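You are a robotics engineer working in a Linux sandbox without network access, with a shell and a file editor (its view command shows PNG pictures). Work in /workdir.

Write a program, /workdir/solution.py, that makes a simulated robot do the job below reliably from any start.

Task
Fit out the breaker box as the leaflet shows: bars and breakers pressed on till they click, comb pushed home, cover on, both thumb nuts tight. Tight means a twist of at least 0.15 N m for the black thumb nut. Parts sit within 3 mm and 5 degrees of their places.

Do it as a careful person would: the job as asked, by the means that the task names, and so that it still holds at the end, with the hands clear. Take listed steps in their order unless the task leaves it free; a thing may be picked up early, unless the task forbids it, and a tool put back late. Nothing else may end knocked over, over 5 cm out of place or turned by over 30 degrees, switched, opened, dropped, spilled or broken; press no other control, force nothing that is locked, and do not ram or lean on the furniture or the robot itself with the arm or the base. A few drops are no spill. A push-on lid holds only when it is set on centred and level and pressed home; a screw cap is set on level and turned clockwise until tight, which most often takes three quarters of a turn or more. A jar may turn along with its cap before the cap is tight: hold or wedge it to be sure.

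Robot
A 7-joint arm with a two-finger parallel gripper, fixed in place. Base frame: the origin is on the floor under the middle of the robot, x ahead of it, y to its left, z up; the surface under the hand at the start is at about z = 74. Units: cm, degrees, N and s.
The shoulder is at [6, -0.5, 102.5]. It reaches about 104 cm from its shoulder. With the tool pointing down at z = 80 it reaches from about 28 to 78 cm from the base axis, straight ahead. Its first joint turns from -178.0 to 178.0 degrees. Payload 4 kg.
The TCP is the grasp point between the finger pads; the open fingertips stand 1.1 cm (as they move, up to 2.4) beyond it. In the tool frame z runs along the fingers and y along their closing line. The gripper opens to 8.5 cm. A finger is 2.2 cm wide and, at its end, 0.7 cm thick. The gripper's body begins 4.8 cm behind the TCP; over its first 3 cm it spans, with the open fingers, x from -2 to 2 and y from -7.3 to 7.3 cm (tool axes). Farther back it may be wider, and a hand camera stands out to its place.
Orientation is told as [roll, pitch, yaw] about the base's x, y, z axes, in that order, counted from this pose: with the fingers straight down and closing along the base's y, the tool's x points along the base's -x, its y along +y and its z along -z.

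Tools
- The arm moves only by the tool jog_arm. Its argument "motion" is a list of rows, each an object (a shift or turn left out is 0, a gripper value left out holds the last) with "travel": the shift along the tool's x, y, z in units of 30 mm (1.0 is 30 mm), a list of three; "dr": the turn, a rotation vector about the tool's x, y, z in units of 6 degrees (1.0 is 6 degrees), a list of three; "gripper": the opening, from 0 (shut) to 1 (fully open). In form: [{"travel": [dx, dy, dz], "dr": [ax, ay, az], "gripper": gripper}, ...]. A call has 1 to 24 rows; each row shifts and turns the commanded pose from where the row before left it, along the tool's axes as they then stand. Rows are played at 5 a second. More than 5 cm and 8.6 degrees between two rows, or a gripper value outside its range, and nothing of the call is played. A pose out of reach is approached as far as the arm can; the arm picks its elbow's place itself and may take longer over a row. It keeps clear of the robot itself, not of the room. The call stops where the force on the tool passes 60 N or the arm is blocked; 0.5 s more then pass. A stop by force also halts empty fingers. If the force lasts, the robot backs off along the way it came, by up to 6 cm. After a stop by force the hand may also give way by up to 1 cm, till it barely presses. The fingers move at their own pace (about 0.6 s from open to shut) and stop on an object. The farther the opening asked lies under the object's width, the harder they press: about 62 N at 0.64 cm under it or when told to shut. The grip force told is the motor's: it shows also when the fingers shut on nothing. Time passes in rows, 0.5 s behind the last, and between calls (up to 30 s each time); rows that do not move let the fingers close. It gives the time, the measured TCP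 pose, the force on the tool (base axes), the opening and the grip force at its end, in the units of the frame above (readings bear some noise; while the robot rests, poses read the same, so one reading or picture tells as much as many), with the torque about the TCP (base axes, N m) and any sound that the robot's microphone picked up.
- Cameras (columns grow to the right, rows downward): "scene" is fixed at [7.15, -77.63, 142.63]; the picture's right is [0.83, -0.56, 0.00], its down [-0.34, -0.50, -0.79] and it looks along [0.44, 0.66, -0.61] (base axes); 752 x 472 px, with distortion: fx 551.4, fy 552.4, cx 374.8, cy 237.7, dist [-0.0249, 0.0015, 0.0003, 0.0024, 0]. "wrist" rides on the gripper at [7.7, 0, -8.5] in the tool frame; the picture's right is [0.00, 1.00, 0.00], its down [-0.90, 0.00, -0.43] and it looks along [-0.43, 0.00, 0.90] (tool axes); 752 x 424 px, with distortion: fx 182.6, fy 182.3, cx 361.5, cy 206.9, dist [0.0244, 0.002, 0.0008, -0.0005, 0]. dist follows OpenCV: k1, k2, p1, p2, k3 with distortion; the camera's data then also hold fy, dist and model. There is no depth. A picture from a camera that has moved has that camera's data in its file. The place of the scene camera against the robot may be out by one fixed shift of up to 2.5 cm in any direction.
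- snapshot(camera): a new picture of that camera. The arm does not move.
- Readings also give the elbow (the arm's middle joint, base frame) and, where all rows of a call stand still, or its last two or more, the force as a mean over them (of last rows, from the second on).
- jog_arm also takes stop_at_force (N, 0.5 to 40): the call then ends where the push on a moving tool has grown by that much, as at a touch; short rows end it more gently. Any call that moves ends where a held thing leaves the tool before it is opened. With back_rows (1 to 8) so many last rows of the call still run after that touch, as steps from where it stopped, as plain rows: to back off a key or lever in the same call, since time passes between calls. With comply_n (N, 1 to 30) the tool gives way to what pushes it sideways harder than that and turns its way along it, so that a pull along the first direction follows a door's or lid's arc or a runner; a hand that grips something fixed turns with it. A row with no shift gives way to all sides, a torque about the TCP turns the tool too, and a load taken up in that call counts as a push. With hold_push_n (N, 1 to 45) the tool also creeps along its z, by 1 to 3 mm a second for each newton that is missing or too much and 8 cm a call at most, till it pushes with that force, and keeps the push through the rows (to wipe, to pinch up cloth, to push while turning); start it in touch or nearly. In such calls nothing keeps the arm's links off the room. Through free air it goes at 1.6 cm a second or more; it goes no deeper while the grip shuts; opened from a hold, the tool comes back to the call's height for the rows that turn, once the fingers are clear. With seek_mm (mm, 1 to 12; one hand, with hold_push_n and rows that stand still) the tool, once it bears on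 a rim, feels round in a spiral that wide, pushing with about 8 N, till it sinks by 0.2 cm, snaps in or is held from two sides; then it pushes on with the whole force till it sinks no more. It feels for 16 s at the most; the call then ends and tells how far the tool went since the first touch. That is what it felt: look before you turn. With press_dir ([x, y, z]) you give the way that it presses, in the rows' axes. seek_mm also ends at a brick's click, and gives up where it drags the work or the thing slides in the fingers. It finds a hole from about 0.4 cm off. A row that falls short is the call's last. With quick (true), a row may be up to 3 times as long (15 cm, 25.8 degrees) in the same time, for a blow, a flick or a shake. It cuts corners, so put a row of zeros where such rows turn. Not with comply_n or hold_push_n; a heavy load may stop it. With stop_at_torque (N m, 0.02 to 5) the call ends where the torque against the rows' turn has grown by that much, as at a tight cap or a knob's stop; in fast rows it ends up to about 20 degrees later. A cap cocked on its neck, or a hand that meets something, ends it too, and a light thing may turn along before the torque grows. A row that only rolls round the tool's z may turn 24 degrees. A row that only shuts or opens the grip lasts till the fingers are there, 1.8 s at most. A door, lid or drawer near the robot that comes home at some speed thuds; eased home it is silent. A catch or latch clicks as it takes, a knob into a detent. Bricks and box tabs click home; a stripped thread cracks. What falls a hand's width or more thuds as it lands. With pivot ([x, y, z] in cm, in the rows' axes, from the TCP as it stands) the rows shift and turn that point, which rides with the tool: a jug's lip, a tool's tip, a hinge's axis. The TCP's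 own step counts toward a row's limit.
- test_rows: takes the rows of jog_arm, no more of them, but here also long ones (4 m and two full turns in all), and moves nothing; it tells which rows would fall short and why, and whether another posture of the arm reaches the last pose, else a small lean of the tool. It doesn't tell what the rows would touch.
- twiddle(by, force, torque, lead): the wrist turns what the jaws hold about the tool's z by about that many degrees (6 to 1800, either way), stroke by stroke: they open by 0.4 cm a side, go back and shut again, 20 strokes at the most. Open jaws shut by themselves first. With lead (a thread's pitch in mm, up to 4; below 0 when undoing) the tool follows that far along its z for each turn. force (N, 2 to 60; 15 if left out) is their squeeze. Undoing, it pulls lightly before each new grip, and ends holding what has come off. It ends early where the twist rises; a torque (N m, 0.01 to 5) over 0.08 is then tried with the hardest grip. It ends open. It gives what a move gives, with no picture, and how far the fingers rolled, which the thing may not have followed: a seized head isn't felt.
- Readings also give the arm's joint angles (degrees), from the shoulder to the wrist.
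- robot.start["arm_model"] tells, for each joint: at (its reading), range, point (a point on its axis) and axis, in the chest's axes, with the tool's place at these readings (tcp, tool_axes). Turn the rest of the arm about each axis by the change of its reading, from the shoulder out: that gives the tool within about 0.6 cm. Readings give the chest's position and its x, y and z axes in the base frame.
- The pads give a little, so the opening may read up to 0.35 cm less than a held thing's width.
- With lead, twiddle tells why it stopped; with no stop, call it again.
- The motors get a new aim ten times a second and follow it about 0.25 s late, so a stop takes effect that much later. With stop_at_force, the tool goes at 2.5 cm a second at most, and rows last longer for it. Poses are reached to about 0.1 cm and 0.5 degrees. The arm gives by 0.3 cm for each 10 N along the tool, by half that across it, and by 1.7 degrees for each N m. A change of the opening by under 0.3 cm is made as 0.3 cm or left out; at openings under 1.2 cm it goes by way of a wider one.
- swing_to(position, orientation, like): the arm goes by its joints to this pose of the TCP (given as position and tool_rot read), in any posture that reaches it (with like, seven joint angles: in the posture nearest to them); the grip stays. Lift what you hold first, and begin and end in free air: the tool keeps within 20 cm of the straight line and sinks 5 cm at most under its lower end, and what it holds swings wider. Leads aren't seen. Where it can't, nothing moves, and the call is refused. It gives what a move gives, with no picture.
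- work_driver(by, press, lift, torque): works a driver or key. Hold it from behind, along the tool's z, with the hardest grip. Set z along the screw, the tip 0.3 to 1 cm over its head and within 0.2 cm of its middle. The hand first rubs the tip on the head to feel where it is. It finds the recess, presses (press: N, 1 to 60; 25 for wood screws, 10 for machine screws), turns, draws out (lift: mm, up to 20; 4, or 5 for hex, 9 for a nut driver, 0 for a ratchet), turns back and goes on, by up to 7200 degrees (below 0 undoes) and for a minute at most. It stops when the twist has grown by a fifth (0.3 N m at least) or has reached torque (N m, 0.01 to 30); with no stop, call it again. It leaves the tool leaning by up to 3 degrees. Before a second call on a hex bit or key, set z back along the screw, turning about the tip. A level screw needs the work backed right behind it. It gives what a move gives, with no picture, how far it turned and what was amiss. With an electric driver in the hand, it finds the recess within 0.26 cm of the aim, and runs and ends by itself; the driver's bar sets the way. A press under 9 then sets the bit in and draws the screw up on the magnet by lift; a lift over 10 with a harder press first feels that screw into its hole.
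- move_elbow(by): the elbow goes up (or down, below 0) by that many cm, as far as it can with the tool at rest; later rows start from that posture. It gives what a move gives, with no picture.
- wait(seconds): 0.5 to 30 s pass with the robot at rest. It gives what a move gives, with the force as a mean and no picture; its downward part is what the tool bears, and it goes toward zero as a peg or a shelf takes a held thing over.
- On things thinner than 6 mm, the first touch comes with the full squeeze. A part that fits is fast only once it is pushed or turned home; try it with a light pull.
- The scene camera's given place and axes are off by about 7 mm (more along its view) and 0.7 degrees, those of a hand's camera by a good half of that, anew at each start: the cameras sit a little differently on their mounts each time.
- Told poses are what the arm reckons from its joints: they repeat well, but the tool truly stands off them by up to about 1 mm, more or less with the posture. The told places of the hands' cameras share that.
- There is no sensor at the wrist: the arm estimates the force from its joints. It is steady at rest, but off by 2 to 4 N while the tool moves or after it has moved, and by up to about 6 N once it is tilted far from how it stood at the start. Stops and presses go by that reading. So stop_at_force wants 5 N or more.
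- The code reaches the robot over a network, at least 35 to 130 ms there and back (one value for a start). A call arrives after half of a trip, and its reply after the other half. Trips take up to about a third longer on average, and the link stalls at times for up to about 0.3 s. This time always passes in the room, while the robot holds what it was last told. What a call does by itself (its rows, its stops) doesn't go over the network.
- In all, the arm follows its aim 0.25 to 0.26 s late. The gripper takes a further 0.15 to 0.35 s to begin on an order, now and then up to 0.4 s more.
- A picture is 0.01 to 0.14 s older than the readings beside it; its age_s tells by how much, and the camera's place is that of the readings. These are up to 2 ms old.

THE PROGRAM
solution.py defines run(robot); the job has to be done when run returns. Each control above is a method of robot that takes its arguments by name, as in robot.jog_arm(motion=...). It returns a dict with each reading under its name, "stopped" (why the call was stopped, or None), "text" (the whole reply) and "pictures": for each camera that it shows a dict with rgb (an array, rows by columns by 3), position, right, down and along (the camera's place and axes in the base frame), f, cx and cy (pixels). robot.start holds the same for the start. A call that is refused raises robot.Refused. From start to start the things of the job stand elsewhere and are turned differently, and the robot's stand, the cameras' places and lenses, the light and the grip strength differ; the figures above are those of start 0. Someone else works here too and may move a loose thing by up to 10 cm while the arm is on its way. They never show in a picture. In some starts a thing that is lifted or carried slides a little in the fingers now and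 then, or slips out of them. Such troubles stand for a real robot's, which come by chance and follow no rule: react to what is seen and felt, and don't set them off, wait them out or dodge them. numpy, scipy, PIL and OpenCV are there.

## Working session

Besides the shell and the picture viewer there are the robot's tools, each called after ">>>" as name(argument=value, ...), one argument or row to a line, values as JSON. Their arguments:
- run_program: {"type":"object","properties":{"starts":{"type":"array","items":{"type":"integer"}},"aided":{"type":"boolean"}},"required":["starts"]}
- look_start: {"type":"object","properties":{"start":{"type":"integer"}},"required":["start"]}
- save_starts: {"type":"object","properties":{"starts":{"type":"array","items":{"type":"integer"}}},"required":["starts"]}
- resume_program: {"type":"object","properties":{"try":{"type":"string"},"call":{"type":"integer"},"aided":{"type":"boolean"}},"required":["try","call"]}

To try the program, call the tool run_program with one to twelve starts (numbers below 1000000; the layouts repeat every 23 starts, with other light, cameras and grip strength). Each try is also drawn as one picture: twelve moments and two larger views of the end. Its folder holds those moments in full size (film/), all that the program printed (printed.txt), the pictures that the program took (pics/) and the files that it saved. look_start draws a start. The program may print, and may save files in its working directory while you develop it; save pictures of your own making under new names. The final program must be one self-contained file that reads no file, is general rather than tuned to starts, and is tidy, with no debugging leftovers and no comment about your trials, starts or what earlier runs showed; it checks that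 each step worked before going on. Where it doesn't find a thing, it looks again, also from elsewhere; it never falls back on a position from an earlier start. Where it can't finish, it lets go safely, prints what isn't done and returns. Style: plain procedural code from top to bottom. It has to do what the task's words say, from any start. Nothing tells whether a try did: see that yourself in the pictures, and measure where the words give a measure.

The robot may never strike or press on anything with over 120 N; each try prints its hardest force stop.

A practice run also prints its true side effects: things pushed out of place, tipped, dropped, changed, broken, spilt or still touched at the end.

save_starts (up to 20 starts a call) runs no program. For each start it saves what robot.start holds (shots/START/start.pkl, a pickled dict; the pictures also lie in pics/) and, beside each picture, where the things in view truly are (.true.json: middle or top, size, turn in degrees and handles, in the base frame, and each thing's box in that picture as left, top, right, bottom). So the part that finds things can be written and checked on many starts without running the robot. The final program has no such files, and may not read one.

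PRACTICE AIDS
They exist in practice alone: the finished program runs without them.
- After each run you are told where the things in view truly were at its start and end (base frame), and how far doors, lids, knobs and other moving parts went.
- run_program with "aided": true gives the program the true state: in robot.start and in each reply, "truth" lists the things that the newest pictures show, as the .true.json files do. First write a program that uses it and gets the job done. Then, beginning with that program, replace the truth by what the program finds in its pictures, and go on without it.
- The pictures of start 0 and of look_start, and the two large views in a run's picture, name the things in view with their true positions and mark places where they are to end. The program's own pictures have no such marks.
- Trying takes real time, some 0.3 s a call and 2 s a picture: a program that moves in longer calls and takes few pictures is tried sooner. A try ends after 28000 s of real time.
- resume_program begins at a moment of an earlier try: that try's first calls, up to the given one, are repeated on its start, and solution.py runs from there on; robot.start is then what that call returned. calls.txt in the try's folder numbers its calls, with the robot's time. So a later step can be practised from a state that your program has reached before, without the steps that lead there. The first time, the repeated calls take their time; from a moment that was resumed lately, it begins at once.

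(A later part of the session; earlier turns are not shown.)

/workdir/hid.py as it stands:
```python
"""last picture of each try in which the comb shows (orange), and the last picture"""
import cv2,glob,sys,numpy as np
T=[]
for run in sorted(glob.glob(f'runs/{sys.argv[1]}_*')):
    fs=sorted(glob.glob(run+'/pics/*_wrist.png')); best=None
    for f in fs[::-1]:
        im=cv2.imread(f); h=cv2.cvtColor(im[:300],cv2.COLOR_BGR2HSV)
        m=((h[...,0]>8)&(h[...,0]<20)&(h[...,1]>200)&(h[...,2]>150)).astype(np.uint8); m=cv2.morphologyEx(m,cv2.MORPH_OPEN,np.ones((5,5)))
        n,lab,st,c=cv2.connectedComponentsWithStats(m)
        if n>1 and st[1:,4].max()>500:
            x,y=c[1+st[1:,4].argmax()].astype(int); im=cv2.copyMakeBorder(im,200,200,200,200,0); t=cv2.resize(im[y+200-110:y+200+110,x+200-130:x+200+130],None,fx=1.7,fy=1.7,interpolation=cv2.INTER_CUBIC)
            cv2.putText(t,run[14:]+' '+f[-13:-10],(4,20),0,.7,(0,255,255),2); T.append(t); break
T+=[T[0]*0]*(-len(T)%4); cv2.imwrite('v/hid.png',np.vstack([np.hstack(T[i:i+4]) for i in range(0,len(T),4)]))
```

>>> run_program(
  starts=[146,147,148,149,150,151,152,153,154,155,158,159],
)

```text
start 146: the program ran to its end; ended at 1353 s after 585 calls; force stops 0; side effects: none; picture: runs/043_start146/film.png
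truly, at the start (base frame, cm): breaker box base middle [68.5, 1.0, 77.8], turned -90.0 degrees; orange comb busbar middle [61.8, 49.6, 74.8], turned -93.0 degrees; breaker box cover middle [66.3, -33.8, 76.7], turned -95.0 degrees; red main switch middle [71.9, 18.0, 77.5], turned -95.0 degrees; earth leakage unit middle [71.8, 26.5, 77.5], turned -95.0 degrees; white breaker middle [60.4, 26.8, 77.5], turned -102.0 degrees; grey breaker middle [59.5, 18.0, 77.5], turned -82.0 degrees; grey breaker middle [60.7, 36.1, 77.5], turned -76.0 degrees; black breaker middle [59.9, 22.2, 77.5], turned -93.0 degrees; blue neutral bar middle [56.0, 46.5, 74.7], turned -122.0 degrees; green earth bar middle [69.7, 40.1, 74.7], turned -10.0 degrees; black thumb nut middle [56.8, 10.3, 74.7], turned 165.0 degrees; black thumb nut middle [71.3, -15.5, 74.7], turned 109.0 degrees
truly, at the end (base frame, cm): breaker box base middle [68.5, 1.0, 77.8], turned -90.0 degrees; breaker box cover middle [68.4, 1.0, 78.5], turned -90.0 degrees; red main switch middle [68.5, 6.5, 78.3], turned -90.0 degrees; earth leakage unit middle [68.5, 2.8, 78.3], turned -90.0 degrees; white breaker middle [68.5, 0.1, 78.3], turned -90.0 degrees; grey breaker middle [68.5, -3.6, 78.3], turned -90.0 degrees; grey breaker middle [68.5, -1.8, 78.3], turned -90.0 degrees; black breaker middle [68.5, -5.5, 78.3], turned -90.0 degrees; black thumb nut middle [74.9, -8.7, 80.5], turned 67.0 degrees; black thumb nut middle [62.1, 10.7, 80.5], turned -175.0 degrees; leaflet middle [88.8, 1.4, 87.3], turned -90.0 degrees
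Trying again: it slipped out of the fingers
Trying again: it slipped out of the fingers
Trying again: it slipped out of the fingers
The cover may stand a little proud.

start 147: the program ran to its end; ended at 1125 s after 468 calls; force stops 0; side effects: none; picture: runs/043_start147/film.png
truly, at the start (base frame, cm): breaker box base middle [63.5, -9.0, 77.8], turned -90.0 degrees; orange comb busbar middle [66.3, 34.0, 74.8], turned 127.0 degrees; breaker box cover middle [61.3, -39.9, 76.7], turned -95.0 degrees; red main switch middle [66.9, 9.2, 77.5], turned -87.0 degrees; earth leakage unit middle [67.4, 14.6, 77.5], turned -91.0 degrees; white breaker middle [54.3, 16.9, 77.5], turned -95.0 degrees; grey breaker middle [57.1, 8.2, 77.5], turned -104.0 degrees; grey breaker middle [55.6, 25.1, 77.5], turned -94.0 degrees; black breaker middle [57.0, 12.5, 77.5], turned -90.0 degrees; blue neutral bar middle [61.9, 45.2, 74.7], turned -178.0 degrees; green earth bar middle [55.1, 31.8, 74.7], turned -148.0 degrees; black thumb nut middle [50.9, 1.4, 74.7], turned 103.0 degrees; black thumb nut middle [52.9, -23.7, 74.7], turned 86.0 degrees
truly, at the end (base frame, cm): breaker box base middle [63.5, -9.0, 77.8], turned -90.0 degrees; breaker box cover middle [63.5, -9.1, 78.5], turned -90.0 degrees; red main switch middle [63.5, -3.4, 78.3], turned -90.0 degrees; earth leakage unit middle [63.5, -7.1, 78.3], turned -90.0 degrees; white breaker middle [63.5, -9.9, 78.3], turned -90.0 degrees; grey breaker middle [63.5, -13.6, 78.3], turned -90.0 degrees; grey breaker middle [63.5, -11.8, 78.3], turned -90.0 degrees; black breaker middle [63.5, -15.5, 78.3], turned -90.0 degrees; black thumb nut middle [69.9, -18.7, 80.5], turned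 -172.0 degrees; black thumb nut middle [57.1, 0.7, 80.5], turned 178.0 degrees; leaflet middle [83.4, -10.3, 87.3], turned -90.0 degrees

start 148: the program ran to its end; ended at 1181 s after 496 calls; force stops 0; side effects: none; picture: runs/043_start148/film.png
truly, at the start (base frame, cm): breaker box base middle [58.5, -14.0, 77.8], turned -90.0 degrees; orange comb busbar middle [62.0, 23.9, 74.8], turned -90.0 degrees; breaker box cover middle [55.3, -47.0, 76.7], turned -78.0 degrees; red main switch middle [62.5, 0.9, 77.5], turned -99.0 degrees; earth leakage unit middle [61.3, 11.4, 75.8], turned -124.0 degrees; white breaker middle [50.8, 14.1, 77.5], turned -89.0 degrees; grey breaker middle [52.2, 1.8, 77.5], turned -88.0 degrees; grey breaker middle [52.3, 18.3, 77.5], turned -94.0 degrees; black breaker middle [49.2, 10.3, 77.5], turned -86.0 degrees; blue neutral bar middle [49.1, 23.5, 74.7], turned 37.0 degrees; green earth bar middle [55.0, 31.1, 74.7], turned 44.0 degrees; black thumb nut middle [45.9, -19.6, 74.7], turned -61.0 degrees; black thumb nut middle [46.8, -15.0, 74.7], turned -172.0 degrees; leaflet middle [77.4, -14.0, 87.3], turned -90.0 degrees
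truly, at the end (base frame, cm): breaker box base middle [58.5, -14.0, 77.8], turned -90.0 degrees; breaker box cover middle [58.5, -14.0, 78.5], turned -90.0 degrees; red main switch middle [58.5, -8.4, 78.3], turned -90.0 degrees; earth leakage unit middle [58.5, -12.1, 78.3], turned -90.0 degrees; white breaker middle [58.5, -14.9, 78.3], turned -90.0 degrees; grey breaker middle [58.5, -16.8, 78.3], turned -90.0 degrees; grey breaker middle [58.5, -18.6, 78.3], turned -89.0 degrees; black breaker middle [58.5, -20.5, 78.3], turned -90.0 degrees; black thumb nut middle [64.9, -23.7, 80.5], turned 171.0 degrees; black thumb nut middle [52.1, -4.3, 80.5], turned 62.0 degrees; leaflet middle [77.4, -14.0, 87.3], turned -90.0 degrees

start 149: the program ran to its end; ended at 1180 s after 495 calls; force stops 0; side effects: none; picture: runs/043_start149/film.png
truly, at the start (base frame, cm): breaker box base middle [68.3, 0.4, 77.8], turned -90.0 degrees; orange comb busbar middle [71.1, 40.5, 74.8], turned 96.0 degrees; breaker box cover middle [68.5, -30.0, 76.7], turned -90.0 degrees; red main switch middle [72.5, 17.1, 75.8], turned -130.0 degrees; earth leakage unit middle [71.6, 28.1, 75.8], turned 134.0 degrees; white breaker middle [61.8, 27.3, 77.5], turned -80.0 degrees; grey breaker middle [61.8, 17.4, 77.5], turned -99.0 degrees; grey breaker middle [59.9, 34.9, 77.5], turned -100.0 degrees; black breaker middle [62.0, 22.5, 77.5], turned -90.0 degrees; blue neutral bar middle [58.6, 47.8, 74.7], turned 113.0 degrees; green earth bar middle [65.4, 44.3, 75.1], turned -83.0 degrees; black thumb nut middle [57.4, -24.2, 74.7], turned -2.0 degrees; black thumb nut middle [55.7, -4.2, 74.7], turned -167.0 degrees
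truly, at the end (base frame, cm): breaker box base middle [68.3, 0.4, 77.8], turned -90.0 degrees; breaker box cover middle [68.3, 0.4, 78.5], turned -90.0 degrees; red main switch middle [68.3, 6.0, 78.3], turned -90.0 degrees; earth leakage unit middle [68.3, 2.3, 78.3], turned -90.0 degrees; white breaker middle [68.3, -0.5, 78.3], turned -90.0 degrees; grey breaker middle [68.3, -2.4, 78.3], turned -90.0 degrees; grey breaker middle [68.3, -4.2, 78.3], turned -90.0 degrees; black breaker middle [68.3, -6.1, 78.3], turned -90.0 degrees; black thumb nut middle [61.8, 10.1, 80.5], turned 77.0 degrees; black thumb nut middle [74.7, -9.2, 80.5], turned 80.0 degrees; leaflet middle [88.7, 2.2, 87.3], turned -90.0 degrees

start 150: the program ran to its end; ended at 1145 s after 465 calls; force stops 0; side effects: none; picture: runs/043_start150/film.png
truly, at the start (base frame, cm): breaker box base middle [57.1, -0.2, 77.8], turned -90.0 degrees; orange comb busbar middle [52.5, 43.0, 74.8], turned 1.0 degrees; breaker box cover middle [55.5, -34.3, 76.7], turned -92.0 degrees; red main switch middle [62.0, 16.9, 77.5], turned -87.0 degrees; earth leakage unit middle [61.9, 24.5, 77.5], turned -88.0 degrees; white breaker middle [53.1, 29.4, 77.5], turned -85.0 degrees; grey breaker middle [51.4, 14.6, 77.5], turned -106.0 degrees; grey breaker middle [54.2, 34.7, 77.5], turned -86.0 degrees; black breaker middle [50.1, 20.0, 77.5], turned -83.0 degrees; blue neutral bar middle [53.6, 54.4, 74.7], turned -176.0 degrees; green earth bar middle [62.6, 47.4, 74.7], turned -73.0 degrees; black thumb nut middle [45.5, 4.3, 74.7], turned 53.0 degrees; black thumb nut middle [53.4, -18.6, 74.7], turned 69.0 degrees
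truly, at the end (base frame, cm): breaker box base middle [57.1, -0.2, 77.8], turned -90.0 degrees; breaker box cover middle [57.0, -0.1, 78.5], turned -90.0 degrees; red main switch middle [57.1, 5.4, 78.3], turned -90.0 degrees; earth leakage unit middle [57.1, 1.7, 78.3], turned -90.0 degrees; white breaker middle [57.1, -1.1, 78.3], turned -90.0 degrees; grey breaker middle [57.1, -4.8, 78.3], turned -90.0 degrees; grey breaker middle [57.1, -3.0, 78.3], turned -90.0 degrees; black breaker middle [57.1, -6.7, 78.3], turned -90.0 degrees; black thumb nut middle [63.5, -9.9, 80.5], turned -51.0 degrees; black thumb nut middle [50.7, 9.5, 80.5], turned 149.0 degrees; leaflet middle [78.6, 1.5, 87.3], turned -91.0 degrees

start 151: the program ran to its end; ended at 1237 s after 517 calls; force stops 0; side effects: none; picture: runs/043_start151/film.png
truly, at the start (base frame, cm): breaker box base middle [63.5, -4.0, 77.8], turned -90.0 degrees; orange comb busbar middle [67.9, 42.7, 74.8], turned -113.0 degrees; breaker box cover middle [60.4, -36.3, 76.7], turned -87.0 degrees; red main switch middle [66.8, 10.9, 77.5], turned -92.0 degrees; earth leakage unit middle [67.7, 21.3, 75.8], turned -18.0 degrees; white breaker middle [55.2, 22.1, 77.5], turned -85.0 degrees; grey breaker middle [56.6, 11.9, 77.5], turned -70.0 degrees; grey breaker middle [62.7, 29.4, 77.5], turned -84.0 degrees; black breaker middle [57.1, 18.3, 77.5], turned -87.0 degrees; blue neutral bar middle [53.9, 27.0, 74.7], turned 174.0 degrees; green earth bar middle [53.0, 43.8, 74.7], turned 125.0 degrees; black thumb nut middle [68.0, -21.1, 74.7], turned -96.0 degrees; black thumb nut middle [51.2, -3.5, 74.7], turned -52.0 degrees
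truly, at the end (base frame, cm): breaker box base middle [63.5, -4.0, 77.8], turned -90.0 degrees; breaker box cover middle [63.4, -3.9, 78.5], turned -90.0 degrees; red main switch middle [63.5, 1.5, 78.3], turned -90.0 degrees; earth leakage unit middle [63.5, -2.2, 78.3], turned -90.0 degrees; white breaker middle [63.5, -4.9, 78.3], turned -90.0 degrees; grey breaker middle [63.5, -6.8, 78.3], turned -90.0 degrees; grey breaker middle [63.5, -8.6, 78.3], turned -90.0 degrees; black breaker middle [63.5, -10.5, 78.3], turned -90.0 degrees; black thumb nut middle [69.9, -13.7, 80.5], turned -5.0 degrees; black thumb nut middle [57.1, 5.7, 80.5], turned -165.0 degrees; leaflet middle [82.4, -4.0, 87.3], turned -90.0 degrees

start 152: the program ran to its end; ended at 1185 s after 503 calls; force stops 0; side effects: none; picture: runs/043_start152/film.png
truly, at the start (base frame, cm): breaker box base middle [68.5, -4.0, 77.8], turned -90.0 degrees; orange comb busbar middle [72.2, 30.1, 74.8], turned 84.0 degrees; breaker box cover middle [68.5, -35.0, 76.7], turned -90.0 degrees; red main switch middle [72.0, 15.1, 77.5], turned -97.0 degrees; earth leakage unit middle [68.6, 45.8, 75.8], turned 179.0 degrees; white breaker middle [64.0, 23.8, 77.5], turned -78.0 degrees; grey breaker middle [62.2, 13.5, 77.5], turned -94.0 degrees; grey breaker middle [62.0, 28.5, 77.5], turned -90.0 degrees; black breaker middle [61.0, 18.0, 77.5], turned -88.0 degrees; blue neutral bar middle [56.6, 5.0, 74.7], turned 37.0 degrees; green earth bar middle [65.7, 34.6, 74.7], turned -52.0 degrees; black thumb nut middle [56.8, -31.5, 74.7], turned -109.0 degrees; black thumb nut middle [56.3, -16.1, 74.7], turned -35.0 degrees
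truly, at the end (base frame, cm): breaker box base middle [68.5, -4.0, 77.8], turned -90.0 degrees; breaker box cover middle [68.5, -3.9, 78.5], turned -90.0 degrees; red main switch middle [68.5, 1.6, 78.3], turned -90.0 degrees; earth leakage unit middle [68.5, -2.1, 78.3], turned -90.0 degrees; white breaker middle [68.5, -4.9, 78.3], turned -90.0 degrees; grey breaker middle [68.5, -8.6, 78.3], turned -90.0 degrees; grey breaker middle [68.5, -6.8, 78.3], turned -90.0 degrees; black breaker middle [68.5, -10.5, 78.3], turned -90.0 degrees; black thumb nut middle [62.1, 5.7, 80.5], turned -17.0 degrees; black thumb nut middle [74.9, -13.7, 80.5], turned 55.0 degrees; leaflet middle [88.0, -3.1, 87.3], turned -90.0 degrees

start 153: the program ran to its end; ended at 1150 s after 469 calls; force stops 0; side effects: none; picture: runs/043_start153/film.png
truly, at the start (base frame, cm): breaker box base middle [62.0, -8.5, 77.8], turned -88.0 degrees; orange comb busbar middle [59.8, 27.7, 74.8], turned -2.0 degrees; breaker box cover middle [60.8, -50.9, 76.7], turned -92.0 degrees; red main switch middle [68.2, 7.2, 77.5], turned -92.0 degrees; earth leakage unit middle [67.0, 15.9, 77.5], turned -79.0 degrees; white breaker middle [56.7, 16.9, 77.5], turned -88.0 degrees; grey breaker middle [58.4, 8.2, 77.5], turned -103.0 degrees; grey breaker middle [61.1, 22.4, 77.5], turned -88.0 degrees; black breaker middle [56.1, 12.8, 77.5], turned -93.0 degrees; blue neutral bar middle [57.4, 36.9, 74.7], turned 63.0 degrees; green earth bar middle [67.2, 40.5, 74.7], turned -3.0 degrees; black thumb nut middle [66.9, -26.2, 74.7], turned -67.0 degrees; black thumb nut middle [50.4, -6.5, 74.7], turned 77.0 degrees
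truly, at the end (base frame, cm): breaker box base middle [62.0, -8.5, 77.8], turned -88.0 degrees; breaker box cover middle [62.0, -8.5, 78.5], turned -88.0 degrees; red main switch middle [61.8, -2.9, 78.3], turned -88.0 degrees; earth leakage unit middle [62.0, -6.6, 78.3], turned -88.0 degrees; white breaker middle [62.1, -9.4, 78.3], turned -88.0 degrees; grey breaker middle [62.2, -13.1, 78.3], turned -88.0 degrees; grey breaker middle [62.1, -11.3, 78.3], turned -88.0 degrees; black breaker middle [62.3, -15.0, 78.3], turned -88.0 degrees; black thumb nut middle [55.3, 1.0, 80.5], turned 34.0 degrees; black thumb nut middle [68.8, -18.0, 80.5], turned -29.0 degrees; leaflet middle [82.4, -9.0, 87.3], turned -90.0 degrees

start 154: the program ran to its end; ended at 1280 s after 551 calls; force stops 0; side effects: none; picture: runs/043_start154/film.png
truly, at the start (base frame, cm): breaker box base middle [68.5, -9.0, 77.8], turned -90.0 degrees; orange comb busbar middle [71.9, 28.5, 74.8], turned 104.0 degrees; breaker box cover middle [66.3, -40.4, 76.7], turned -78.0 degrees; red main switch middle [71.6, 11.5, 77.5], turned -92.0 degrees; earth leakage unit middle [63.1, 36.0, 75.8], turned -149.0 degrees; white breaker middle [66.3, 19.2, 77.5], turned -89.0 degrees; grey breaker middle [67.4, 5.7, 77.5], turned -90.0 degrees; grey breaker middle [62.0, 23.5, 77.5], turned -90.0 degrees; black breaker middle [60.1, 9.8, 77.5], turned -96.0 degrees; blue neutral bar middle [67.6, 41.4, 74.7], turned 16.0 degrees; green earth bar middle [57.9, 17.4, 74.7], turned -97.0 degrees; black thumb nut middle [61.3, -24.4, 74.7], turned 116.0 degrees; black thumb nut middle [71.4, -23.5, 74.7], turned 124.0 degrees; leaflet middle [87.4, -9.0, 87.3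], turned -90.0 degrees
truly, at the end (base frame, cm): breaker box base middle [67.7, -9.0, 77.8], turned -90.0 degrees; breaker box cover middle [67.7, -8.8, 78.5], turned -90.0 degrees; red main switch middle [67.7, -3.4, 78.3], turned -90.0 degrees; earth leakage unit middle [67.7, -7.1, 78.3], turned -90.0 degrees; white breaker middle [67.7, -9.9, 78.3], turned -90.0 degrees; grey breaker middle [67.7, -11.7, 78.3], turned -90.0 degrees; grey breaker middle [67.7, -13.6, 78.3], turned -90.0 degrees; black breaker middle [67.7, -15.4, 78.3], turned -90.0 degrees; black thumb nut middle [61.2, 0.7, 80.5], turned -149.0 degrees; black thumb nut middle [74.1, -18.6, 80.5], turned -149.0 degrees; leaflet middle [87.4, -9.0, 87.3], turned -90.0 degrees
Trying again: it slipped out of the fingers
Trying again: it slipped out of the fingers
The cover may stand a little proud.

start 155: the program ran to its end; ended at 1225 s after 507 calls; force stops 0; side effects: none; picture: runs/043_start155/film.png
truly, at the start (base frame, cm): breaker box base middle [58.2, -5.6, 77.8], turned -90.0 degrees; orange comb busbar middle [62.6, 35.8, 74.8], turned -105.0 degrees; breaker box cover middle [58.5, -35.0, 76.7], turned -90.0 degrees; red main switch middle [53.2, 45.6, 75.8], turned 84.0 degrees; earth leakage unit middle [60.9, 17.2, 75.8], turned 140.0 degrees; white breaker middle [51.8, 22.1, 77.5], turned -77.0 degrees; grey breaker middle [51.0, 12.0, 77.5], turned -73.0 degrees; grey breaker middle [53.6, 29.5, 77.5], turned -103.0 degrees; black breaker middle [50.5, 16.8, 77.5], turned -84.0 degrees; blue neutral bar middle [47.1, 35.9, 74.7], turned -100.0 degrees; green earth bar middle [52.7, 36.1, 75.1], turned -117.0 degrees; black thumb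 nut middle [46.7, -26.6, 74.7], turned -25.0 degrees; black thumb nut middle [47.3, -13.5, 74.7], turned 180.0 degrees; leaflet middle [77.6, 41.0, 87.3], turned 90.0 degrees
truly, at the end (base frame, cm): breaker box base middle [58.2, -5.6, 77.8], turned -90.0 degrees; breaker box cover middle [58.1, -5.5, 78.5], turned -90.0 degrees; red main switch middle [58.2, 0.0, 78.3], turned -90.0 degrees; earth leakage unit middle [58.2, -3.7, 78.3], turned -90.0 degrees; white breaker middle [58.2, -6.5, 78.3], turned -90.0 degrees; grey breaker middle [58.2, -10.2, 78.3], turned -91.0 degrees; grey breaker middle [58.2, -8.3, 78.3], turned -90.0 degrees; black breaker middle [58.2, -12.0, 78.3], turned -90.0 degrees; black thumb nut middle [64.6, -15.3, 80.5], turned 58.0 degrees; black thumb nut middle [51.8, 4.1, 80.5], turned 64.0 degrees; leaflet middle [77.4, -4.0, 87.3], turned -90.0 degrees

start 158: the program ran to its end; ended at 1285 s after 544 calls; force stops 0; side effects: none; picture: runs/043_start158/film.png
truly, at the start (base frame, cm): breaker box base middle [73.5, -14.0, 77.8], turned -90.0 degrees; orange comb busbar middle [65.5, 25.0, 74.8], turned 7.0 degrees; breaker box cover middle [70.8, -47.4, 76.7], turned 95.0 degrees; red main switch middle [77.0, 2.4, 77.5], turned -93.0 degrees; earth leakage unit middle [77.0, 11.2, 77.5], turned -116.0 degrees; white breaker middle [66.0, 12.9, 77.5], turned -101.0 degrees; grey breaker middle [66.8, 2.0, 77.5], turned -95.0 degrees; grey breaker middle [64.9, 18.1, 77.5], turned -75.0 degrees; black breaker middle [65.1, 6.2, 77.5], turned -95.0 degrees; blue neutral bar middle [66.6, 32.7, 74.7], turned 100.0 degrees; green earth bar middle [74.2, 21.7, 74.7], turned 95.0 degrees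; black thumb nut middle [69.6, -29.6, 74.7], turned 101.0 degrees; black thumb nut middle [62.1, -27.9, 74.7], turned 97.0 degrees
truly, at the end (base frame, cm): breaker box base middle [65.8, -13.9, 77.8], turned -90.0 degrees; breaker box cover middle [65.7, -13.8, 78.5], turned -90.0 degrees; red main switch middle [65.8, -8.3, 78.3], turned -90.0 degrees; earth leakage unit middle [65.8, -12.0, 78.3], turned -90.0 degrees; white breaker middle [65.8, -14.8, 78.3], turned -90.0 degrees; grey breaker middle [65.8, -18.5, 78.3], turned -90.0 degrees; grey breaker middle [65.8, -16.7, 78.3], turned -90.0 degrees; black breaker middle [65.8, -20.4, 78.3], turned -90.0 degrees; black thumb nut middle [72.2, -23.6, 80.5], turned -158.0 degrees; black thumb nut middle [59.4, -4.2, 80.5], turned -170.0 degrees; leaflet middle [92.4, -14.0, 87.3], turned -90.0 degrees
Trying again: it slipped out of the fingers

start 159: the program ran to its end; ended at 1243 s after 503 calls; force stops 0; side effects: none; picture: runs/043_start159/film.png
truly, at the start (base frame, cm): breaker box base middle [68.5, 6.0, 77.8], turned -90.0 degrees; orange comb busbar middle [73.5, 43.9, 74.8], turned -89.0 degrees; breaker box cover middle [65.9, -25.8, 76.7], turned -91.0 degrees; red main switch middle [71.9, 24.3, 77.5], turned -87.0 degrees; earth leakage unit middle [71.9, 29.8, 77.5], turned -93.0 degrees; white breaker middle [61.9, 33.1, 77.5], turned -81.0 degrees; grey breaker middle [60.9, 22.8, 77.5], turned -85.0 degrees; grey breaker middle [64.8, 40.4, 77.5], turned -69.0 degrees; black breaker middle [61.5, 27.7, 77.5], turned -98.0 degrees; blue neutral bar middle [57.0, 49.0, 74.7], turned -108.0 degrees; green earth bar middle [73.1, 55.8, 74.7],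 turned 1.0 degrees; black thumb nut middle [57.0, -11.1, 74.7], turned 159.0 degrees; black thumb nut middle [56.5, 9.5, 74.7], turned -142.0 degrees
truly, at the end (base frame, cm): breaker box base middle [68.5, 6.0, 77.8], turned -90.0 degrees; breaker box cover middle [68.4, 6.1, 78.5], turned -90.0 degrees; red main switch middle [68.5, 11.5, 78.3], turned -90.0 degrees; earth leakage unit middle [68.5, 7.8, 78.3], turned -90.0 degrees; white breaker middle [68.5, 5.1, 78.3], turned -90.0 degrees; grey breaker middle [68.5, 1.4, 78.3], turned -90.0 degrees; grey breaker middle [68.5, 3.2, 78.3], turned -90.0 degrees; black breaker middle [68.5, -0.5, 78.3], turned -90.0 degrees; black thumb nut middle [62.1, 15.7, 80.5], turned -98.0 degrees; black thumb nut middle [74.9, -3.7, 80.5], turned 101.0 degrees; leaflet middle [87.4, 6.0, 87.3], turned -90.0 degrees
```

```bash
cd /workdir; export OMP_NUM_THREADS=1 OPENBLAS_NUM_THREADS=1; for d in runs/043_*; do echo -n "$d $(grep -c twiddle $d/calls.txt); "; done; echo; sed -i 's/st\[1:,4\].max()>500/st[1:,4].max()>300/' hid.py; python hid.py 043; ls runs/043_start154/pics/*wrist.png | tail -22 | sed 's/.*\///;s/_wrist.png//' | tr '\n' ' '; echo;  ls runs/043_start146/pics/*wrist.png | tail -22 | sed 's/.*\///;s/_wrist.png//' | tr '\n' ' '; echo; sed -n '440,500p' runs/043_start154/calls.txt | tr '\n' ';' | cut -c1-2500
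```

```text
runs/043_start146 9; runs/043_start147 9; runs/043_start148 9; runs/043_start149 9; runs/043_start150 9; runs/043_start151 9; runs/043_start152 9; runs/043_start153 9; runs/043_start154 9; runs/043_start155 9; runs/043_start158 9; runs/043_start159 9; 
363 367 385 392 397 413 421 425 445 453 458 470 476 484 488 524 533 537 563 570 574 597 
399 403 421 428 432 450 457 462 479 487 491 503 510 517 521 557 566 570 596 603 607 631 
440 735.2 s jog_arm;441 736.3 s wait;442 736.4 s snapshot;443 739.4 s jog_arm;444 740.1 s jog_arm;445 741.8 s jog_arm;446 743.2 s jog_arm;447 744.2 s jog_arm;448 745.4 s jog_arm;449 746.7 s jog_arm;450 749.1 s jog_arm;451 752.9 s jog_arm;452 753.9 s jog_arm;453 755.1 s jog_arm;454 757.8 s jog_arm;455 758.7 s jog_arm;456 760.0 s jog_arm;457 762.5 s jog_arm;458 767.9 s jog_arm;459 768.8 s jog_arm;460 769.8 s jog_arm;461 771.0 s jog_arm;462 773.4 s jog_arm;463 774.4 s jog_arm;464 775.8 s jog_arm;465 778.4 s jog_arm;466 783.7 s jog_arm;467 785.5 s jog_arm;468 786.4 s jog_arm;469 787.8 s jog_arm;470 790.2 s jog_arm;471 791.1 s jog_arm;472 791.4 s test_rows;473 791.4 s test_rows;474 792.8 s jog_arm;475 794.3 s jog_arm;476 795.4 s wait;477 795.4 s snapshot;478 796.8 s jog_arm;479 801.2 s jog_arm;480 802.4 s jog_arm;481 803.9 s jog_arm;482 809.3 s jog_arm;483 810.4 s jog_arm;484 811.4 s wait;485 811.5 s snapshot;486 815.0 s jog_arm;487 816.3 s jog_arm;488 817.4 s wait;489 817.4 s snapshot;490 821.0 s jog_arm;491 821.8 s jog_arm;492 823.5 s jog_arm;493 825.3 s jog_arm;494 826.1 s jog_arm;495 890.4 s twiddle;496 891.1 s jog_arm;497 891.9 s jog_arm;498 964.0 s twiddle;499 964.8 s jog_arm;500 965.5 s jog_arm;
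```

View /workdir/runs/043_start154/film.png

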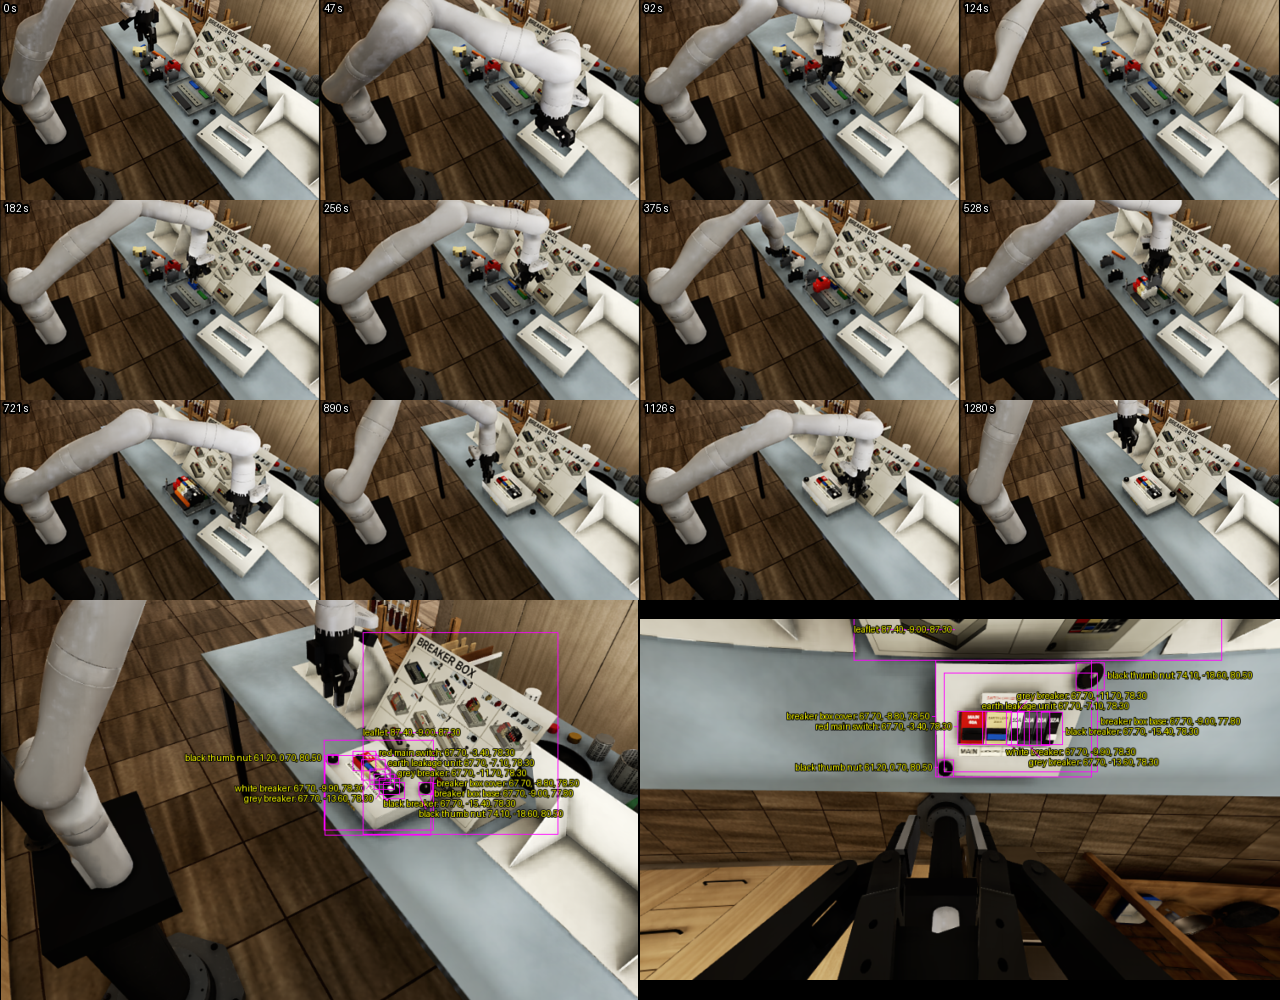

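```bash
cd /workdir; cat dev_log.py | head -70; ls runs/041_start123; grep -n "" runs/041_start123/joints.txt | sed -n '400,412p' | cut -c1-200
```

```text
# ======== development logging (never part of the final file)
import pickle as _pk, time as _time, traceback as _tb
_L = open('log.txt', 'w'); _J = open('joints.txt', 'w'); _S = {'calls': 0, 't': 0, 'pics': 0, 'looks': [], 'truth': [], 'states': {}}
def _log(*a): print(f"{_S['calls']:4d} {_S['t']:5.0f}", *a, file=_L, flush=True)
def _r(v, n=2): return ' '.join(f"{x:.{n}f}" for x in np.ravel(v))
def _six(p): return _r(p[:3, 3]) + ' /' + _r(twist(p[:3, :3]), 1)
def _dropping(kw):
    n = world['held']; rng = _S.setdefault('rng', np.random.default_rng(int(abs(world['joints']).sum() * 10) + _DROP))
    if not n or n == 'base' or n in _S.setdefault('dropped', set()) or 'travel' not in kw['motion'][0]: return False
    left = _S.setdefault('left', {}); left.setdefault(n, rng.uniform(0.5, 7.5)); rows = kw['motion']
    for i, r in enumerate(rows):
        dt = max(0.2, 3 * np.linalg.norm(r['travel']) / 2.5 * ('stop_at_force' in kw))
        if left[n] < dt:
            g = min(1.0, (world['width'] + 1.0) / 8.5)
            if dt > 0.3: kw['motion'] = rows[:i] + [dict(r, travel=[x * left[n] / dt for x in r['travel']], dr=[0, 0, 0]), {'gripper': g}]
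            else: kw['motion'] = rows[:i] + [dict(q, gripper=g) for q in rows[i:i + 3]]
            _S['dropped'].add(n); return True
        left[n] -= dt
    return False
class _Robot:
    def __init__(s, r): s.r = r; s.start = r.start; s.Refused = r.Refused
    def __getattr__(s, k):
        def call(**kw):
            if _DROP and k == 'jog_arm' and _dropping(kw): 
                rep = s.r.jog_arm(**kw); _S['calls'] += 2; _log('DROP', world['held'], rep['position'], 'row', len(kw['motion']), 'slow' if 'stop_at_force' in kw else '')
                rep = s.r.jog_arm(motion=[{'gripper': 0.0}]); _S['calls'] += 1; s.r.wait(seconds=1); rep['grip_width'] = 0.0; _S['calls'] -= 0
                return rep
            if _DROP and k == 'twiddle': return dict(s.r.wait(seconds=0.5), stopped='torque asked for')
            rep = getattr(s.r, k)(**kw); _S['calls'] += 1; _S['t'] = rep.get('time_s', _S['t'])
            if 'joint angles' in rep: _print(_S['calls'], k, len(kw.get('motion', [])), _S['t'], rep['position'], rep['tool_rot'], rep['joint angles'], rep['force'], rep['grip_width'], file=_J, flush=True)
            if k == 'snapshot': _S['pics'] += 1; _S['truth'] = rep.get('truth', []); _S['pic'] = rep['pictures']['wrist']
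            if k == 'twiddle': _log('twiddle', kw, rep['stopped'], rep.get('fingers rolled'), rep.get('strokes'), rep['position'], rep['tool_rot'], rep['ft_torque'])
            if k == 'twiddle' and 'truth' in rep:
                tr = s.r.snapshot(camera='wrist').get('truth', []); _S['calls'] += 1; b = [t for t in tr if 'base' in t['name']]; c = [t for t in tr if 'comb' in t['name']]
                if b and c: _log('COMB', _r((apply(inverse(frame(np.array(b[0]['centre']) - 3.8 * Z, turn(Z, b[0]['yaw']))), c[0]['centre']) - SEATS['comb'])[:2]), c[0]['centre'], c[0]['yaw'], 'base', b[0]['centre'], b[0]['yaw'], 'nuts', [(t['centre'], t['yaw']) for t in tr if 'nut' in t['name']])
            if kw.get('seek_mm'): _log('seek', rep['position'], rep['force'], rep['text'][-330:].replace('\n', ' | '))
            if k == 'test_rows' and 'would fall short' in rep: _log('short', len(kw['motion']), str(rep['would fall short'])[:150])
            if k == 'jog_arm' and (rep['stopped'] and 'changed by as much' not in rep['stopped'] or any('out of reach' in q for q in rep)): _log('STOP', rep['stopped'], [(q, rep[q]) for q in rep if 'out of reach' in q], rep['position'], rep['joint angles'], rep['force'])
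            if rep.get('heard'): _log('heard', rep['heard'], 'F', rep['force'])
            return rep
        return call
_TN = {'base': 'base', 'cover': 'cover', 'comb': 'comb', 'blue bar': 'blue', 'green bar': 'green', 'main switch': 'red', 'earth leakage unit': 'leak', 'white breaker': 'white', 'black breaker': 'black b'}
def _true(name, pose):
    key = _TN.get(name) or ('nut' if 'nut' in name else 'grey'); c = middle_of(name, pose) if name != 'base' else apply(pose, [0, 0, 3.8])
    ts = [t for t in _S['truth'] if key in t['name']]
    if not ts: return ''
    t = min(ts, key=lambda t: np.linalg.norm(c - t['centre']))
    return f"err[{_r(c - t['centre'])}" + (f" {wrap(2 * (heading(pose[:3, 0]) - t['yaw'])) / 2:.0f}" if 'nut' not in name and abs(pose[2, 0]) < .5 else '') + ']'
def _wrap(name, after, before=None):
    f = globals()[name]
    def g(*a, **k):
        b = before(*a, **k) if before else None
        out = f(*a, **k); after(out, b, *a, **k); return out
    globals()[name] = g
def _state(): return {k: (dict(v) if isinstance(v, dict) else list(v) if isinstance(v, list) else v) for k, v in world.items() if k != 'robot'}
def _view_after(view, b):
    _S['looks'].append(dict(world=_state(), base=SOLIDS['base'], pic={k: v for k, v in _S['pic'].items() if k != 'rgb'}, png=cv2.imencode('.webp', _S['pic']['rgb'][:320], [cv2.IMWRITE_WEBP_QUALITY, 101])[1], truth=_S['truth'], call=_S['calls'], asked=_S.pop('asked', None))); _S['view'] = view
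_wrap('take_view', _view_after)
def _look_before(*names): _S['asked'] = names; return len(_S['looks'])
def _look_after(ok, i, *names):
    old = _S['looks'][i]['world']; out = []
    if ok:
        for n in ([old['held']] if old['held'] else []) + list(names):
            d = inverse(old['tcp']) @ world['poses'][n] @ inverse(old['poses'][n]) @ old['tcp']; p = inverse(old['poses'][n]) @ world['poses'][n]
            q, e = support(n, world['poses'][n], [_S['view']]); out.append(f"{n}{'*' if n == old['held'] else ''} q{q:.2f}/{e} d[{_six(p)}] {_true(n, world['poses'][n])}")
    _log(f'look#{i}', ok, ' | '.join(out))
_wrap('look', _look_after, _look_before)
_wrap('find', lambda out, b, name, *a: _log('find', name, f'q{out[0]:.2f}', _r(middle_of(name, out[1]), 1) + ' up ' + _r(out[1][2, :3], 0) + f' yaw {heading(out[1][:3, 0]):.0f}' if out[1] is not None else ''))
calls.txt
film
film.png
joints.txt
log.txt
looks.pkl
pics
printed.txt
solution.py
```

View /workdir/v/hid.png

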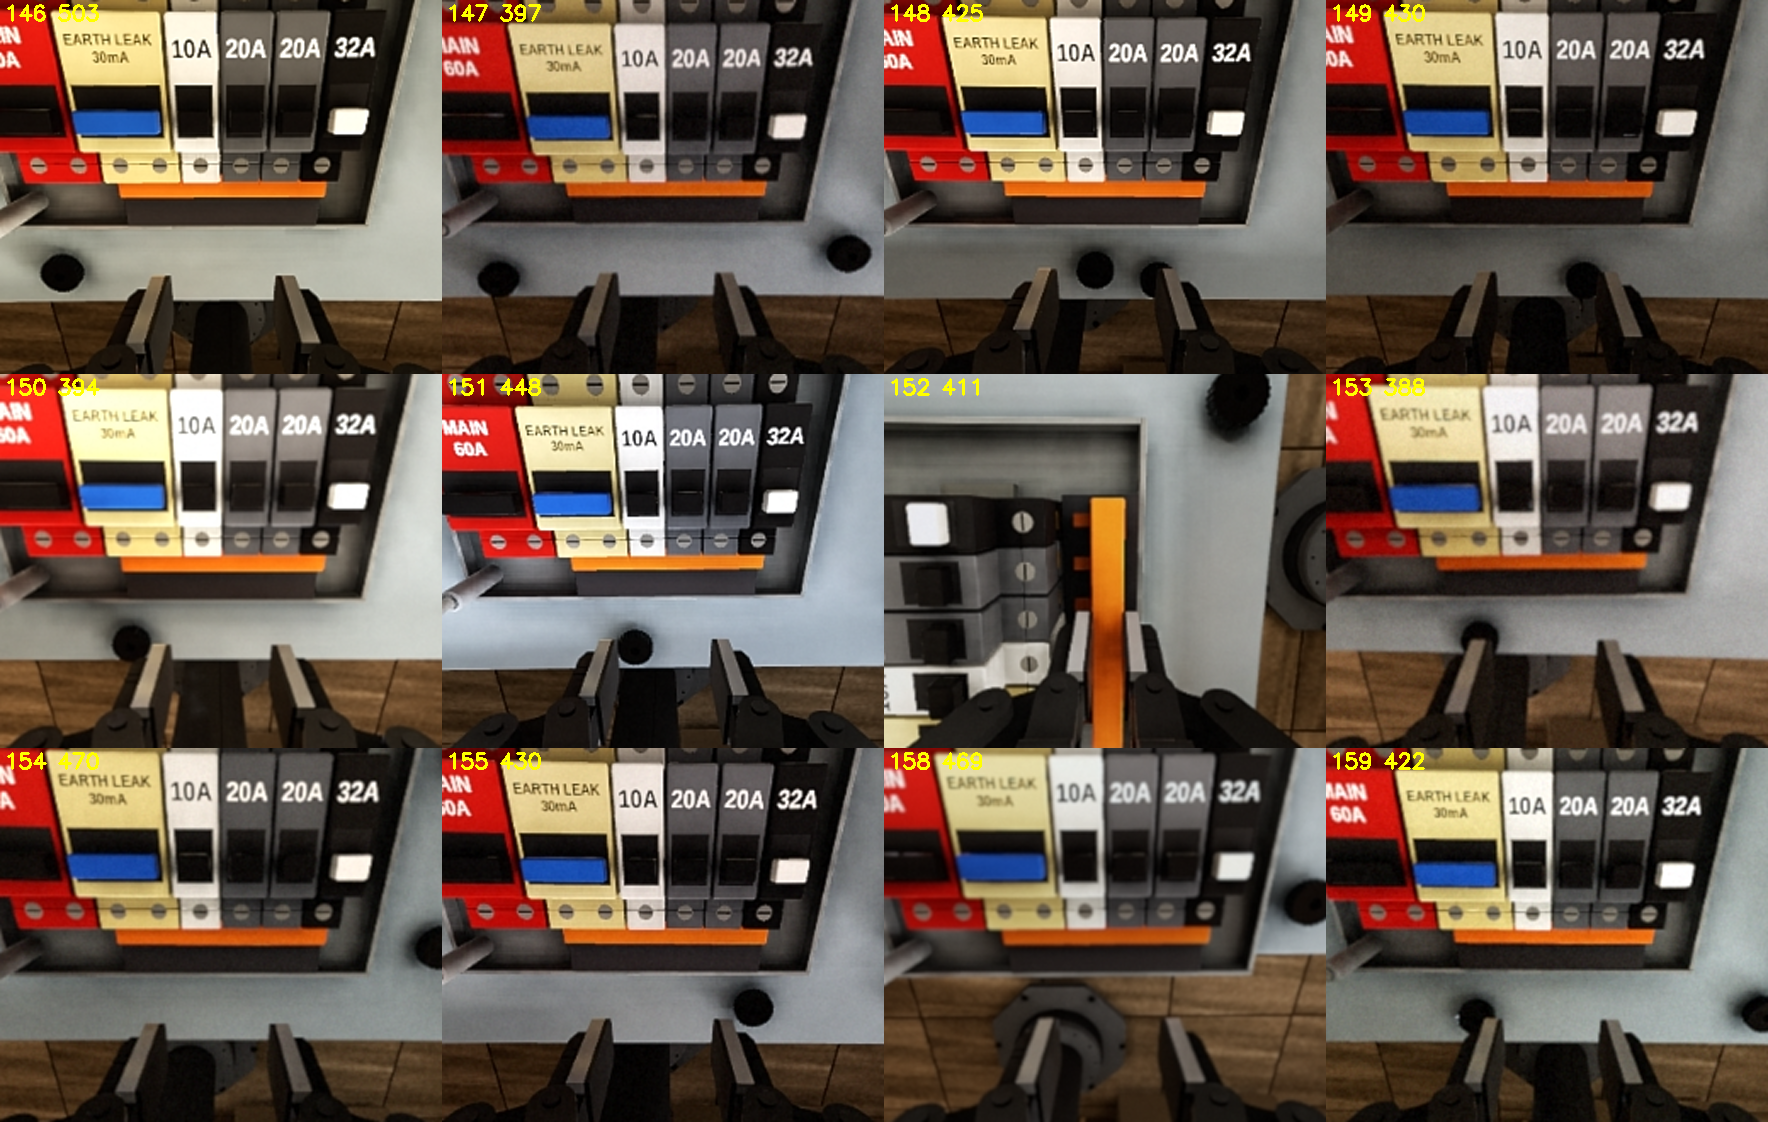

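```bash
cd /workdir; for d in runs/037_* runs/041_*; do echo "$d $(grep -h 'cover_height\|cover height' $d/log.txt | sed 's/^ *[0-9]* *[0-9]* //' | tr '\n' ';' | cut -c1-200) base $(grep -h COMB $d/log.txt | head -1 | sed 's/.*base \[\([0-9.]*\).*/\1/')"; done; sed -n '70,100p' dev_log.py | cut -c1-200; python - <<'E'
import cv2,glob,numpy as np
fs=[f for f in sorted(glob.glob('runs/043_start152/pics/*_wrist.png')) if int(f[-13:-10])>411][:1]
cv2.imwrite('v/a.png',cv2.imread(fs[0]))
E
```

```text
runs/037_start66  base 66.3
runs/037_start74  base 63.5
runs/037_start77  base 
runs/037_start78  base 63.5
runs/037_start79  base 58.5
runs/037_start81  base 
runs/037_start82  base 63.5
runs/037_start84  base 62.0
runs/037_start87  base 58.5
runs/037_start88  base 54.4
runs/037_start90  base 68.5
runs/037_start91  base 58.5
runs/041_start122  base 60.5
runs/041_start123  base 68.5
runs/041_start124  base 63.5
runs/041_start125  base 58.5
runs/041_start126  base 68.3
runs/041_start127  base 57.1
runs/041_start128  base 63.5
runs/041_start129  base 68.5
runs/041_start130  base 62.0
runs/041_start131  base 67.8
runs/041_start132  base 58.2
runs/041_start139  base 67.5
_wrap('find', lambda out, b, name, *a: _log('find', name, f'q{out[0]:.2f}', _r(middle_of(name, out[1]), 1) + ' up ' + _r(out[1][2, :3], 0) + f' yaw {heading(out[1][:3, 0]):.0f}' if out[1] is not None 
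def _fallen_after(out, b, name, *a):
    if out[1] is None: return _log('fallen', name, 'none')
    _log('fallen', name, f'q{out[0]:.2f}', _r(middle_of(name, out[1]), 1), 'up', _r(out[1][2, :3], 1))
_wrap('find_fallen', _fallen_after)
def _scan_after(out, b, ys, height):
    if not world['plans']: return
    for n in world['lost']:
        key = _TN.get(n) or ('nut' if 'nut' in n else 'grey'); known = [middle_of(m, p) for m, p in world['poses'].items()] + [apply(world['poses']['base'], SEATS[m]) + middle_of(m, np.eye(4)) for m i
        ts = {tuple(t['centre']): t['tilt'] for l in _S['looks'][-len(out):] for t in l['truth'] if key in t['name'] and min(np.linalg.norm(c - t['centre']) for c in known) > 0.6}
        _log(f"scan#{len(_S['looks']) - len(out)}:{len(out)} truth", n, ts, 'in base', [_r(apply(inverse(world['poses']['base']), c), 1) for c in ts if 'base' in world['poses']])
_wrap('scan', _scan_after)
_wrap('search', lambda *a: None, lambda: world['lost'] and _log('SEARCH', world['lost']))
_wrap('unwind', lambda *a: _log('unwind', world['joints']))
_wrap('survey', lambda *a: _log('survey', _r([world['front'], world['foot']], 1), 'mount', _six(world['mount'])))
_wrap('lower', lambda out, b, pose, force=7, way=0: _log(f'lower {out:.2f} F', _r(world['force'], 0), 'xy', _r((world['tcp'] - pose)[:2, 3])))
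_wrap('rub', lambda *a: _log('rub z', _r(world['tcp'][2, 3] - a[1]), 'F', _r(world['force'], 0)), lambda o: world['tcp'][2, 3])
_wrap('press_till_click', lambda out, b, w: _log('press', out, 'sank', _r(b - world['tcp'][2, 3]), 'F', _r(world['force'], 0), 'at', _six(inverse(world['poses']['base']) @ world['poses'][world['held']
_wrap('set_fingers', lambda out, b, w: w == 0 and _log('shut', world['width']))
def _grip_before(s):
    a = world['poses'][s['name']] @ s['pick']; b = s['place'] @ s['tool'] if 'place' in s else a
    _log(f"GRIP {s['name']} w{s['width']:.1f} h{s['handicap']:.0f} at {_r(a[:3, 3], 0)} t{tilt_of(a):.0f} r{roll_of(a):.0f} > {'seat' if s.get('seat') is not None else _r(b[:3, 3], 0)} t{tilt_of(b):.0
_wrap('approach', lambda *a: None, _grip_before)
_wrap('roll_comb', lambda out, b, s: _log('rolled', s['roll'], 'F', _r(world['force'], 0), 'up', _r(world['poses']['comb'][2, :3], 1)))
_wrap('plan_push', lambda out, b, n: _log('PUSH', n, _r(middle_of(n, world['poses'][n]), 1), 'up', _r(world['poses'][n][2, :3], 1), 'from', _r(out[0][:3, 3], 1), 'to', _r(out[1][:3, 3], 1), f't{tilt_o
def _part_before(name): _S['states'][name] = (_S['calls'], _state(), SOLIDS['base']); _log('=====', name)
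_wrap('fit_part', lambda *a: None, _part_before)
_print = print
def print(*a, **k):
    if 'file' in k: return _print(*a, **k)
    _log('PRINT', *a)
```

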